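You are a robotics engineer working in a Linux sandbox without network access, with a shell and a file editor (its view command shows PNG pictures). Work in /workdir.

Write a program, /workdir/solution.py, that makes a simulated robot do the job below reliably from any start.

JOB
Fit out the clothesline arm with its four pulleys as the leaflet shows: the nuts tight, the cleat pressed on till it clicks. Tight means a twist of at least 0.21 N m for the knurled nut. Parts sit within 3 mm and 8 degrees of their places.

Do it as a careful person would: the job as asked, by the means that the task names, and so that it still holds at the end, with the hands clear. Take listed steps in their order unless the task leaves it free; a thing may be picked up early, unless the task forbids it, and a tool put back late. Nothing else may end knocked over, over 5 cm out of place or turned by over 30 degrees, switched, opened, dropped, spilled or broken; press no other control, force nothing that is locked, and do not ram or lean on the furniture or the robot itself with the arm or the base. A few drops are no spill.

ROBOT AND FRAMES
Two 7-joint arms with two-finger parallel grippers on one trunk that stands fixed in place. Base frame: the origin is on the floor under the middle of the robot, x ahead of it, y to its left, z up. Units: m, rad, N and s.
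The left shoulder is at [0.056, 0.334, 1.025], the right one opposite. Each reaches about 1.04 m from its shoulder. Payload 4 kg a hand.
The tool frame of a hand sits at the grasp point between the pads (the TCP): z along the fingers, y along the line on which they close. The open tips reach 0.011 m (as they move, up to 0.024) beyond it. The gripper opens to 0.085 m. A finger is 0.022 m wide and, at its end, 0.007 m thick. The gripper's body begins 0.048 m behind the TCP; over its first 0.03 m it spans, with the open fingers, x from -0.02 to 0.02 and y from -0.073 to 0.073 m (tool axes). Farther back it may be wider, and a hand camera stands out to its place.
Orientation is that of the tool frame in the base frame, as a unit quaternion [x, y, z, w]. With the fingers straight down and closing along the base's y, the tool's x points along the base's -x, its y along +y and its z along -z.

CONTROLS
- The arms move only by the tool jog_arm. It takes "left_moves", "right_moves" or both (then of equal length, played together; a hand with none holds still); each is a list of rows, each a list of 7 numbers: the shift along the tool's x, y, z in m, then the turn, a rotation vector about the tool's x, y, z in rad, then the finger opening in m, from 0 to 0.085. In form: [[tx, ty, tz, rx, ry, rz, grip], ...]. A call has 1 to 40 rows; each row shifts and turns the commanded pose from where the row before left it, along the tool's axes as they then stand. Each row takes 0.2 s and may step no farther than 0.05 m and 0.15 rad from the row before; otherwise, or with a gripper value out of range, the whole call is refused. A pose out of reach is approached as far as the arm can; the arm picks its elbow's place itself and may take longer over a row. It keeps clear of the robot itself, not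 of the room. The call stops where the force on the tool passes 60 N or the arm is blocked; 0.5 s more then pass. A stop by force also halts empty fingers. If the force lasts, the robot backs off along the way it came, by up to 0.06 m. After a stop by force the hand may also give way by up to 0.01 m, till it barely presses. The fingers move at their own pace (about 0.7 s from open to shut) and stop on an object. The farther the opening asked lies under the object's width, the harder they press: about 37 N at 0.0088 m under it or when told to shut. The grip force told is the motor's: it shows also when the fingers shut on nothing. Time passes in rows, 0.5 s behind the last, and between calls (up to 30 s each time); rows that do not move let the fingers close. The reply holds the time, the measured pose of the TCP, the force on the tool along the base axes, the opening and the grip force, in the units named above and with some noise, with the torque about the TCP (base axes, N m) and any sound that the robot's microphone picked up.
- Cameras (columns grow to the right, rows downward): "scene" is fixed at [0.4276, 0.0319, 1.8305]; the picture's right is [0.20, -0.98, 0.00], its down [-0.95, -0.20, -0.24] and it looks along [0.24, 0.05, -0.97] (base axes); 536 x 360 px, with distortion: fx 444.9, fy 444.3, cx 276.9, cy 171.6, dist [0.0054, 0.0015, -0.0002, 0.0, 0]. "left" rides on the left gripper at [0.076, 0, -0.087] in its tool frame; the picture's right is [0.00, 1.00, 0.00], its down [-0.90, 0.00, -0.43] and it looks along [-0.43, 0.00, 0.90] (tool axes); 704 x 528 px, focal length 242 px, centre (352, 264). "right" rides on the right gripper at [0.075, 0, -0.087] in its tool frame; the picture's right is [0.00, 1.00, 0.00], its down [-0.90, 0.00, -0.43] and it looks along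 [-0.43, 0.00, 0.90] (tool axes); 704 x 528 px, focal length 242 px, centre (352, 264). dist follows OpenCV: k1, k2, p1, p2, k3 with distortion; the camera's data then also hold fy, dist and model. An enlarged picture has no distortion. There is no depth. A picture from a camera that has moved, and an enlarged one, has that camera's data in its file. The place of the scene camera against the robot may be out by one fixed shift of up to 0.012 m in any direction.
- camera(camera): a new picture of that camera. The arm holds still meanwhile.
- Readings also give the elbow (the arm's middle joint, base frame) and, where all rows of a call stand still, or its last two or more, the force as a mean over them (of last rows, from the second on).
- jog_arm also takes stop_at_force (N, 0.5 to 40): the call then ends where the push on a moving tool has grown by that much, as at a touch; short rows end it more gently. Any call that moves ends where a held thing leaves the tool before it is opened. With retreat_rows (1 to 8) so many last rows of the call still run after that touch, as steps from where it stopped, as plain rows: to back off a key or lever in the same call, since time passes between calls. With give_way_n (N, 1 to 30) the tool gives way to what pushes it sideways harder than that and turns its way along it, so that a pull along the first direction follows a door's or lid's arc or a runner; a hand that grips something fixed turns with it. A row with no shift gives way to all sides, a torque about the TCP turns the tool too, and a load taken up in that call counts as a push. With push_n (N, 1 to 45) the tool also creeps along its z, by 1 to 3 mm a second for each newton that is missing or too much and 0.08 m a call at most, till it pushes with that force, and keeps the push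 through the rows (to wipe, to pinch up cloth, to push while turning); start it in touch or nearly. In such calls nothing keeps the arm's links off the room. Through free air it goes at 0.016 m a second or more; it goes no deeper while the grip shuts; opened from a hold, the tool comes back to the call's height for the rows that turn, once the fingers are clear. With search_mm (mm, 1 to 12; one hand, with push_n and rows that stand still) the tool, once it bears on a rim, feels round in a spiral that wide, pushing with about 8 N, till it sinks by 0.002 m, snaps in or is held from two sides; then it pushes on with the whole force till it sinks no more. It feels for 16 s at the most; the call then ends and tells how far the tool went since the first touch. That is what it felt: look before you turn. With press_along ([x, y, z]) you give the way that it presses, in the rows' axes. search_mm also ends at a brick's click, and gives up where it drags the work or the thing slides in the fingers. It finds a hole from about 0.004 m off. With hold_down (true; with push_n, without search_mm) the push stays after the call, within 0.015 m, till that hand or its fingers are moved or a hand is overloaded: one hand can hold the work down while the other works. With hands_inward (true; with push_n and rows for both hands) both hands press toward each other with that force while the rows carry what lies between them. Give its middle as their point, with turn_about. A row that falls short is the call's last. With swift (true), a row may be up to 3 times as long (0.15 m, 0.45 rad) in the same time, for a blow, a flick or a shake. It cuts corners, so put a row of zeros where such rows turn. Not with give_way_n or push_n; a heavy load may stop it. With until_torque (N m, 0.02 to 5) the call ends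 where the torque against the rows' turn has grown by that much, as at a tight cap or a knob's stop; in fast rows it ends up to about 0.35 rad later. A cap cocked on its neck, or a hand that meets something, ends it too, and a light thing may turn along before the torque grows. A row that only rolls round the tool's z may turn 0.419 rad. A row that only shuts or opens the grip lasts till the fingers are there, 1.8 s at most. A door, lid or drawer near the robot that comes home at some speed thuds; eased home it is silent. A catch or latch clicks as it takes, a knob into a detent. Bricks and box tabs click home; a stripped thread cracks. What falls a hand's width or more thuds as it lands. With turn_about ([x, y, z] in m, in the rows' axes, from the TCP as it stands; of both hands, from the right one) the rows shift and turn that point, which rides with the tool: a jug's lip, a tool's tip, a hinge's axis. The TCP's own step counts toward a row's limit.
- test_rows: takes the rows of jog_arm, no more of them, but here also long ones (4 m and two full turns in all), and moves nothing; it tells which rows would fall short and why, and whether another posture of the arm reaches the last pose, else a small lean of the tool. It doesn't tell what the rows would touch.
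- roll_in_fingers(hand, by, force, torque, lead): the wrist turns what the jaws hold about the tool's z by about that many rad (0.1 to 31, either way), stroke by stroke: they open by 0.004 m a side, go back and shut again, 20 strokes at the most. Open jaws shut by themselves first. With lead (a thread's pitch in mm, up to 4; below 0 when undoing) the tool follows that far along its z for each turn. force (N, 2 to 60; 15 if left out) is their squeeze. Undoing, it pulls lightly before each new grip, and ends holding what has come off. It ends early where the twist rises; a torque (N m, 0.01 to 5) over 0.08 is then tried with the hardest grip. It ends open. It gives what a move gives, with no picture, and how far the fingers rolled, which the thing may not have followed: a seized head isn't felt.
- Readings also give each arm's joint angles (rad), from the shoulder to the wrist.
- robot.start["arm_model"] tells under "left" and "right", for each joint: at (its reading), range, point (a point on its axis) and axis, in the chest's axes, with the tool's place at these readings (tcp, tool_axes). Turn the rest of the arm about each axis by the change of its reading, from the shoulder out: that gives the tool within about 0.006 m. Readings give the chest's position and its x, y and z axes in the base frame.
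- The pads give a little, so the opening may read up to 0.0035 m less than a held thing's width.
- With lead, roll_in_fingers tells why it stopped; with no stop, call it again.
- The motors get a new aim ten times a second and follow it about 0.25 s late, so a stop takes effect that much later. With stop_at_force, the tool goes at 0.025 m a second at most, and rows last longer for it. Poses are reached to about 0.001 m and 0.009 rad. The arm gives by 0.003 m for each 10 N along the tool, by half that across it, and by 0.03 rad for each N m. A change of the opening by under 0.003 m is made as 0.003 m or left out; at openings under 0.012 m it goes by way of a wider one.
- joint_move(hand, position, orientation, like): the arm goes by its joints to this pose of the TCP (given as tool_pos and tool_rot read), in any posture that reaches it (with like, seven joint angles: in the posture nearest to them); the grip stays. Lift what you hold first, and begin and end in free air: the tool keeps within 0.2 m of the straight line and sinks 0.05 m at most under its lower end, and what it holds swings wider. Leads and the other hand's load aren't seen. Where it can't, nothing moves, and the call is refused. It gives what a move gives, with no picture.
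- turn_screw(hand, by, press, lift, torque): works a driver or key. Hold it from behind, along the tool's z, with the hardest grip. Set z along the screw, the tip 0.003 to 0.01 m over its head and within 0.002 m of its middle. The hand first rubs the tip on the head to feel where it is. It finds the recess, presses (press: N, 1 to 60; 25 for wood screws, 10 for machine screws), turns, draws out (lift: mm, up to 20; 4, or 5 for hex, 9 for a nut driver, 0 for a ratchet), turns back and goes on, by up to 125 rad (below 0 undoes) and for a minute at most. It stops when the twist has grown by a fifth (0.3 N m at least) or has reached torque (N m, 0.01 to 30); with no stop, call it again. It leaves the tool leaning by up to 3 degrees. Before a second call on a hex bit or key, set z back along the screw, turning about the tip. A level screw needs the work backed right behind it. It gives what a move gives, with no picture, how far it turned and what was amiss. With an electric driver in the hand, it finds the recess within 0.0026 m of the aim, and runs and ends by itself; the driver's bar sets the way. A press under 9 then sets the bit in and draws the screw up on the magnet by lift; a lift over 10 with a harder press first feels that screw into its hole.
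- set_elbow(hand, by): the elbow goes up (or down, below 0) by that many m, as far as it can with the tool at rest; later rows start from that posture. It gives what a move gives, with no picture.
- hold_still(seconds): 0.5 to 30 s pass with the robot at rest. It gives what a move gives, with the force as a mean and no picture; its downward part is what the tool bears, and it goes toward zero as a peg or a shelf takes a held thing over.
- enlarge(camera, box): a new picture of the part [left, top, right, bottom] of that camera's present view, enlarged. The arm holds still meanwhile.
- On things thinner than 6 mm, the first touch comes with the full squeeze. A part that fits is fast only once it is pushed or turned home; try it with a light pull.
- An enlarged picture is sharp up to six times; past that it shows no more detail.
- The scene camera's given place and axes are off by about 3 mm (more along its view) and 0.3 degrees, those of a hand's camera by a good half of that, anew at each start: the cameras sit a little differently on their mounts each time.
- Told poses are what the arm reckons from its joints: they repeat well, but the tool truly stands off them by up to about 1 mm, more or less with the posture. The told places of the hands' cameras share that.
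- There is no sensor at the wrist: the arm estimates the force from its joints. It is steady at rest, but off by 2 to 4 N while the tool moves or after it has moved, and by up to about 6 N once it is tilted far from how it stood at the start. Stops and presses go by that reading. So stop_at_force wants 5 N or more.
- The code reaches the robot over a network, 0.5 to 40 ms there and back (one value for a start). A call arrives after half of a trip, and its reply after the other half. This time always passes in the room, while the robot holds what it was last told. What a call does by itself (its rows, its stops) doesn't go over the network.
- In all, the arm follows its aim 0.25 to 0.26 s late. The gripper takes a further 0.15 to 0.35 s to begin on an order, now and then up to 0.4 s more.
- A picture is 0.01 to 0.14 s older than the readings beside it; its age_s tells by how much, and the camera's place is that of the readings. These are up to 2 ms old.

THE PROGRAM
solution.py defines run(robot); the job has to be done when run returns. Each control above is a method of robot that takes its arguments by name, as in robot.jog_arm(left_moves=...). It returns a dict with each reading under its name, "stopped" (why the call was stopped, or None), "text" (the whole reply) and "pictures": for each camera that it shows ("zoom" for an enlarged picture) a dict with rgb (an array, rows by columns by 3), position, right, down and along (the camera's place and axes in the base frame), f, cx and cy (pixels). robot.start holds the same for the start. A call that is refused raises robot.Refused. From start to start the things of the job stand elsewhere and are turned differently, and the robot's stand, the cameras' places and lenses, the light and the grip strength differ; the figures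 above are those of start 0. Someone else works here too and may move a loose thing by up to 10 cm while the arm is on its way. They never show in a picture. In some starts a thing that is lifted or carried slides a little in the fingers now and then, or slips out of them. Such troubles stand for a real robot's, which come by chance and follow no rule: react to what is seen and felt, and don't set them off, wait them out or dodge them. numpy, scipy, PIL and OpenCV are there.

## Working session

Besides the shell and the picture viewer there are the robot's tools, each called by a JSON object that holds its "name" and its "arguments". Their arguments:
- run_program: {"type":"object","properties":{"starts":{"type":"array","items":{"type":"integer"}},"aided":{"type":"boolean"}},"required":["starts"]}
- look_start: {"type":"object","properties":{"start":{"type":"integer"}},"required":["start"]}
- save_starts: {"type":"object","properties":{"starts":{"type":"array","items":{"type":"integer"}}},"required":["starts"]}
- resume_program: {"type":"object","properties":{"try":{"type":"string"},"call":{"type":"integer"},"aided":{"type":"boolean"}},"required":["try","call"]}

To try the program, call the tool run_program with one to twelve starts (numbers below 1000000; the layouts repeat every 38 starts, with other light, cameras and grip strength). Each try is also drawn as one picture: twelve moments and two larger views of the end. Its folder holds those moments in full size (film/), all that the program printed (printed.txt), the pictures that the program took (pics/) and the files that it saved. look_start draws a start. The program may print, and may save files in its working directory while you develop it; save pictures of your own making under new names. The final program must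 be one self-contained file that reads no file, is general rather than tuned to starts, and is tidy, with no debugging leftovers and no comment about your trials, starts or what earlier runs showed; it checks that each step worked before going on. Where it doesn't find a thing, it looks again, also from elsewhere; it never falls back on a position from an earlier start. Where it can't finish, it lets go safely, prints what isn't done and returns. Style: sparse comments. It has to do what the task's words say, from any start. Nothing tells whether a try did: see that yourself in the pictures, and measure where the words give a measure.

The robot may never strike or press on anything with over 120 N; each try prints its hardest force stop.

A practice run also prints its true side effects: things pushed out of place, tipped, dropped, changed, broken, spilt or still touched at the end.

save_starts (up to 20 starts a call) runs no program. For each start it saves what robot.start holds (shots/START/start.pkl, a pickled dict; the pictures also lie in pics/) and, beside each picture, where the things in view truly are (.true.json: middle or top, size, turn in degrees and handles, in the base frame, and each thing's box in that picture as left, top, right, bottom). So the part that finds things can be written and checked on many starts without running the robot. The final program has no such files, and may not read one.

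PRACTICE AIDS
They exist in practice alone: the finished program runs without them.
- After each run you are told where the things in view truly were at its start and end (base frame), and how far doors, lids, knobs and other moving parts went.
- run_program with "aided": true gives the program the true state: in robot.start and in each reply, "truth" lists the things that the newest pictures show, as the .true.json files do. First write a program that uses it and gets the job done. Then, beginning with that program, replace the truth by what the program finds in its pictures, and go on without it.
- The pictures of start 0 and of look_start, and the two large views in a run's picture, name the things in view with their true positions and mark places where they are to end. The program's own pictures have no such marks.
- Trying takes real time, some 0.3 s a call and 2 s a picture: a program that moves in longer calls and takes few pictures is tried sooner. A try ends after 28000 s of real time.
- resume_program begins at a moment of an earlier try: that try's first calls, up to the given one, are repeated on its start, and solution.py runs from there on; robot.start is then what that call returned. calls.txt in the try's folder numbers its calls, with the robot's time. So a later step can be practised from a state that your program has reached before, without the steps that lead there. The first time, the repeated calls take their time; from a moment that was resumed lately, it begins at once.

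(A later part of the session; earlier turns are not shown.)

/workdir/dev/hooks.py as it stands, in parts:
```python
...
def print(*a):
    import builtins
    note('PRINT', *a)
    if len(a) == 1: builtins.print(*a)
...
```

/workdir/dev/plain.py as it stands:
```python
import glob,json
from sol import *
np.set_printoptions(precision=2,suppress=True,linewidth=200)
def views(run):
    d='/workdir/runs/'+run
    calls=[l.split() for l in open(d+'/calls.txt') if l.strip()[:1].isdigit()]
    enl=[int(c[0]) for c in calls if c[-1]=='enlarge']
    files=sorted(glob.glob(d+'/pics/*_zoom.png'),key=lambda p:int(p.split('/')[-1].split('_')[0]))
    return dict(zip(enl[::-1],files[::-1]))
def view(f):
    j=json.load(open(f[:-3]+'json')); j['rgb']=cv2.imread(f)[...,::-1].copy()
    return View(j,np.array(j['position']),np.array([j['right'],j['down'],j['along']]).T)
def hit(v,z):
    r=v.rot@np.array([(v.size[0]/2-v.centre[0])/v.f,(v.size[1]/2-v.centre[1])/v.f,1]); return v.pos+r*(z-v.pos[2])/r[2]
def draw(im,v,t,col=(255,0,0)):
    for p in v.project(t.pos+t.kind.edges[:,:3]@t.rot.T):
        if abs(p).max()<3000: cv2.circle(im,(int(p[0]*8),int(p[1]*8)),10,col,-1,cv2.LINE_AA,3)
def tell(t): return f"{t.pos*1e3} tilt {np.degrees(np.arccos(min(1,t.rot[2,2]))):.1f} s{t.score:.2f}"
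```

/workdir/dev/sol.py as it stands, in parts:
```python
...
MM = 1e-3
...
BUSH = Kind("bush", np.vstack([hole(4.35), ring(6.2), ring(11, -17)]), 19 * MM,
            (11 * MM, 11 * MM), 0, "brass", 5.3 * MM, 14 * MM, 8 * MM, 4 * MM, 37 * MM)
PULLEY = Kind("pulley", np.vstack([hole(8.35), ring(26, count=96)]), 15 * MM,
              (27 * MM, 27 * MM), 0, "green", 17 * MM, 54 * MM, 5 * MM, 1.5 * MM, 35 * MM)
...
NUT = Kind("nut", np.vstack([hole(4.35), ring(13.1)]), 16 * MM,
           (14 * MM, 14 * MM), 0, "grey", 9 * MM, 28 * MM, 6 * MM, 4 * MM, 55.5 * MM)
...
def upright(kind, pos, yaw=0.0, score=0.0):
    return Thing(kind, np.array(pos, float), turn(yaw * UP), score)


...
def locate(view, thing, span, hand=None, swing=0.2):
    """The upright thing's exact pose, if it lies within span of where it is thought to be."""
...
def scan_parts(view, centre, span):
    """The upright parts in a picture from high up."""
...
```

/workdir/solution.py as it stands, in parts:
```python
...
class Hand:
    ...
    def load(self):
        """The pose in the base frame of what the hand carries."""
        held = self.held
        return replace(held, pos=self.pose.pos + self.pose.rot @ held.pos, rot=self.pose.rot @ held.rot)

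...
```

View /tmp/z31.png

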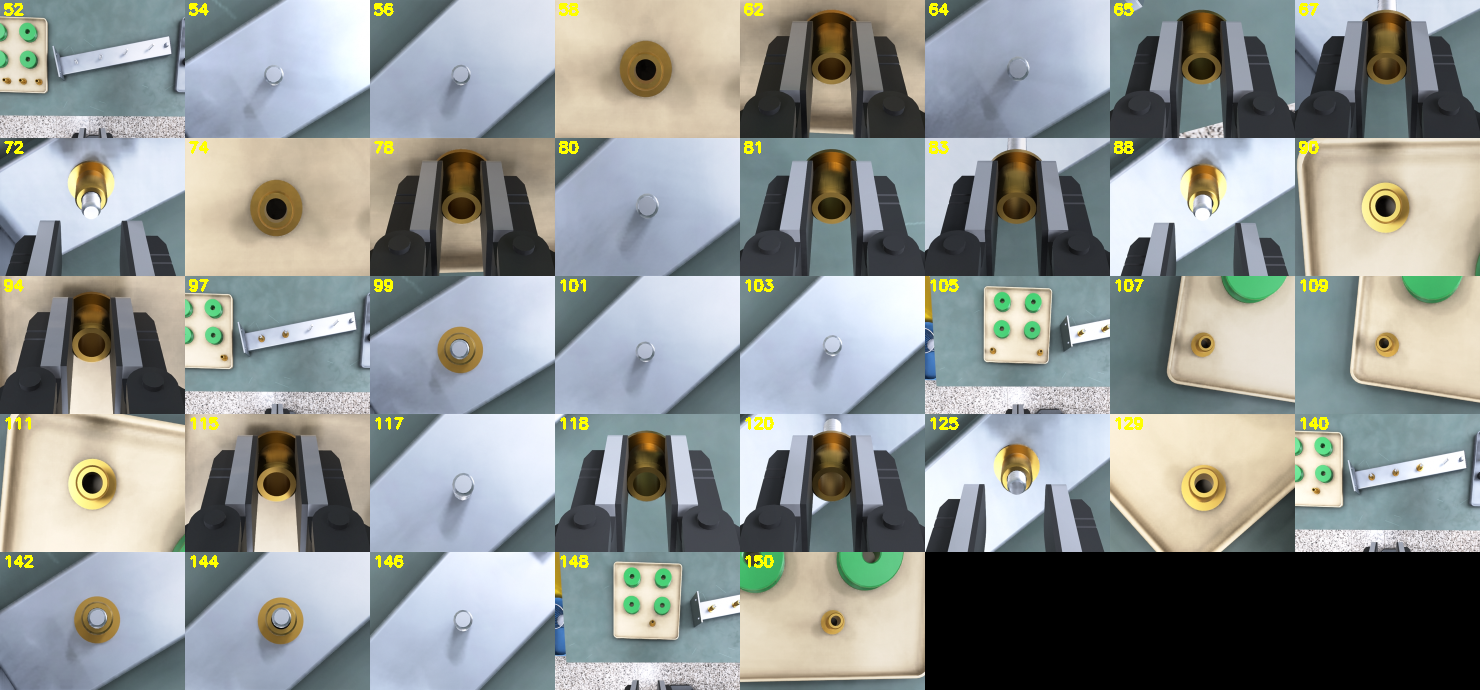

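```bash
cd /workdir/dev; cmp ../solution.py ../runs/039_start30/solution.py && echo same; grep -nE "open\(|pickle|truth|imwrite|imread" ../solution.py; grep -n "#" ../solution.py | grep -v -- "-----" | cut -c1-140; cat > miss.py <<'EOF'
from plain import *
rows=[]
for s,side in (('30',-1),('33',-1),('32',1),('121',1)):
    V=views(f'039_start{s}'); picks=[]
    J={n:json.load(open(f[:-3]+'json')) for n,f in V.items()}
    high=[n for n in sorted(V) if J[n]['position'][2]>1.05]
    over=[n for n in high if side*J[n]['position'][1]>0.15]
    retry=[n for n in high if n>60][0]
    last=max(n for n in V if n<retry)
    after=[n for n in over if n>retry][0]
    print(s,last,after)
    t=[]
    for n in (over[0],last,after):
        im=cv2.resize(cv2.imread(V[n]),(320,240),interpolation=cv2.INTER_AREA); cv2.putText(im,f'{s}:{n}',(4,20),0,0.7,(0,0,255),2); t.append(im)
    rows.append(np.hstack(t))
cv2.imwrite('/tmp/miss.png',np.vstack(rows))
EOF
python3 miss.py
```

```text
same
82:    half: tuple            # half of the footprint along x and y
83:    period: float = 0.0    # turn after which it looks the same; 0 for round things
85:    face: float = 0.0      # a radius on which the top face shows its colour
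86:    width: float = 0.0     # between the jaws
87:    margin: float = 0.0    # of the open jaws, on each side
88:    tips: float = 0.0      # lowest point of the fingers above the foot
89:    seat: float = 0.0      # top face above the table once it is mounted
111:# How a part may lie after a fall: on its side with its top toward x, or on its back.
134:# The rail's origin is the foot of the stud next to the wall plate; x points to its free end.
184:WIDE = (2.0, 1.4, 1.0, 0.6, 0.35)     # how far from the model edges are sought, in mm, round by round
395:WRIST = 0.3095            # behind the TCP
396:REACH = 0.708             # from shoulder to wrist, with some bend left in the elbow
402:CLEAR = TABLE + 0.068     # nothing on the table near the work is as high as this
403:HOVER = CLEAR + 0.025     # for the TCP of an empty hand
404:GIVE = 0.8 * MM           # upward, of the outstretched arm, for each newton
405:DRIFT = 0.34 * MM         # outward, likewise
467:        self.held = None      # the pose in the tool frame of what the hand carries
737:    crosswise: bool      # the jaws close along the thing's x axis
738:    take: float          # azimuths of the tool
972:            # It may be perched askew on the bush.
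1011:UNFELT = 2 * MM       # the gap assumed under a part that no hand has felt go down
1013:# A part is on its post when it stops no higher than this above its seat.
1020:        self.source = None    # where the load came from, and the tool's azimuth there
30 262 297
33 284 319
32 76 91
121 132 147
```

View /tmp/miss.png

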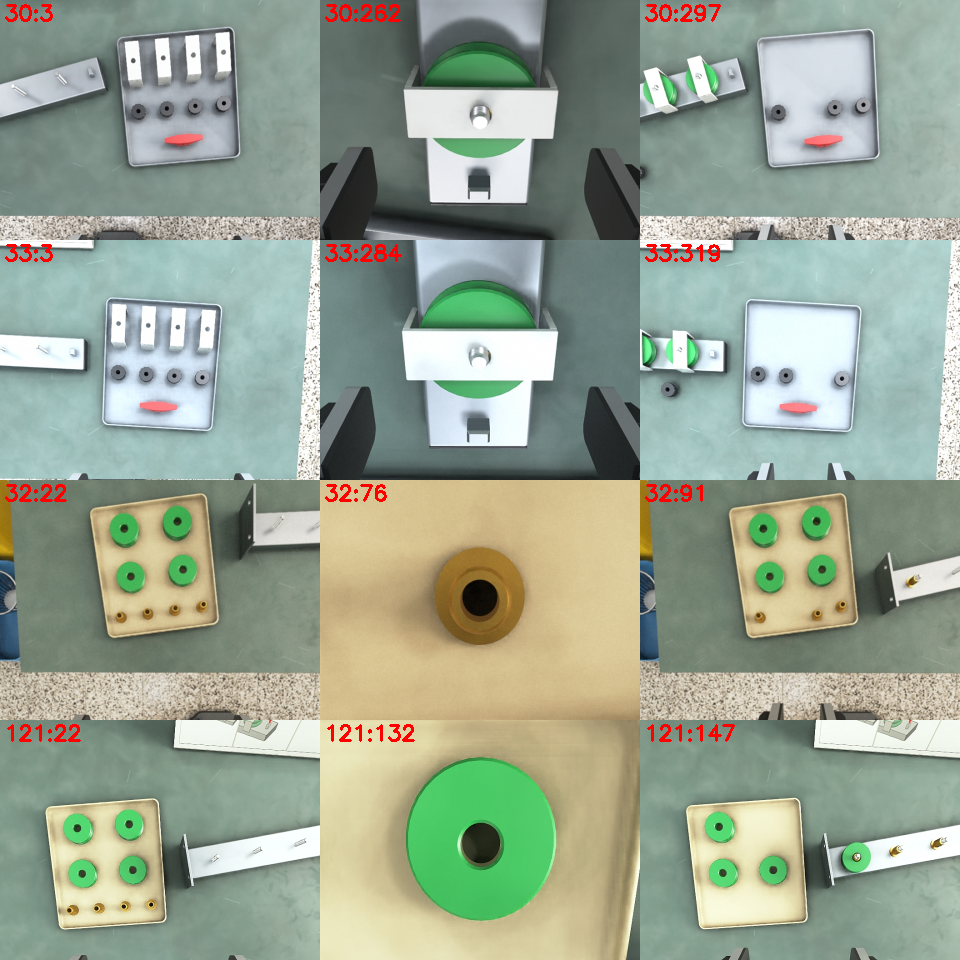

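```bash
cd /workdir/dev; cat > miss2.py <<'EOF'
from plain import *
for s,kind,lo,hi in (('121',PULLEY,100,165),('32',BUSH,56,112),('30',NUT,262,312),('33',NUT,284,334)):
    V=views(f'039_start{s}'); print('start',s)
    for n in sorted(V):
        if lo<=n<=hi:
            v=view(V[n])
            if v.pos[2]>1.05:
                c=hit(v,0.74); print('  ',n,'overview',[tuple(int(x) for x in t.pos[:2]*1e3) for t in scan_parts(v,c,(0.25,0.37)) if t.kind is kind])
            else:
                t=max((locate(v,upright(kind,hit(v,z+kind.height)),14*MM) for z in (0.74,0.744)),key=lambda t:t.score)
                if t.score>0.7: print('  ',n,'close',np.round(t.pos*1e3,0),round(t.score,2))
EOF
python3 miss2.py
```

```text
start 121
   111 close [557. 373. 755.] 0.99
   115 close [557. 372. 755.] 0.9
   132 close [643. 379. 755.] 0.88
   139 overview [(581, 220)]
   147 overview [(557, 372), (581, 212), (552, 470), (637, 473)]
   149 close [558. 373. 755.] 0.99
   151 close [558. 373. 755.] 0.98
   153 close [557. 373. 755.] 0.97
   157 close [557. 373. 755.] 0.91
start 32
   60 close [598. 290. 763.] 0.96
   64 close [598. 290. 763.] 0.84
   76 close [590. 343. 759.] 0.97
   83 overview [(605, 234), (588, 281)]
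   91 overview [(583, 396), (603, 237), (587, 284)]
   93 close [589. 283. 759.] 0.87
   95 close [589. 284. 759.] 0.85
   97 close [589. 284. 763.] 0.97
   101 close [587. 283. 760.] 0.84
start 30
   266 overview [(628, -197)]
   269 close [ 634. -254.  757.] 0.92
   273 close [ 633. -254.  760.] 0.97
   281 close [534.  31. 756.] 0.96
   288 overview [(627, -196), (513, 86)]
   297 overview [(630, -199), (643, -361), (639, -307)]
   301 overview [(628, -197), (512, 85)]
   303 overview [(511, 87)]
   305 close [514.  87. 760.] 0.91
   307 close [514.  86. 756.] 0.91
   309 close [514.  86. 759.] 0.97
start 33
   288 overview [(589, -217), (592, -163)]
   291 close [ 583. -269.  757.] 0.99
   295 close [ 583. -268.  760.] 0.99
   303 close [505.  63. 756.] 0.97
   310 overview [(588, -215), (591, -161), (561, 16)]
   319 overview [(587, -213), (590, -159), (581, -320), (560, 16)]
   322 close [561.  15. 756.] 0.76
   324 close [560.  15. 760.] 0.85
   326 close [561.  15. 756.] 0.96
   330 close [560.  15. 756.] 1.0
```

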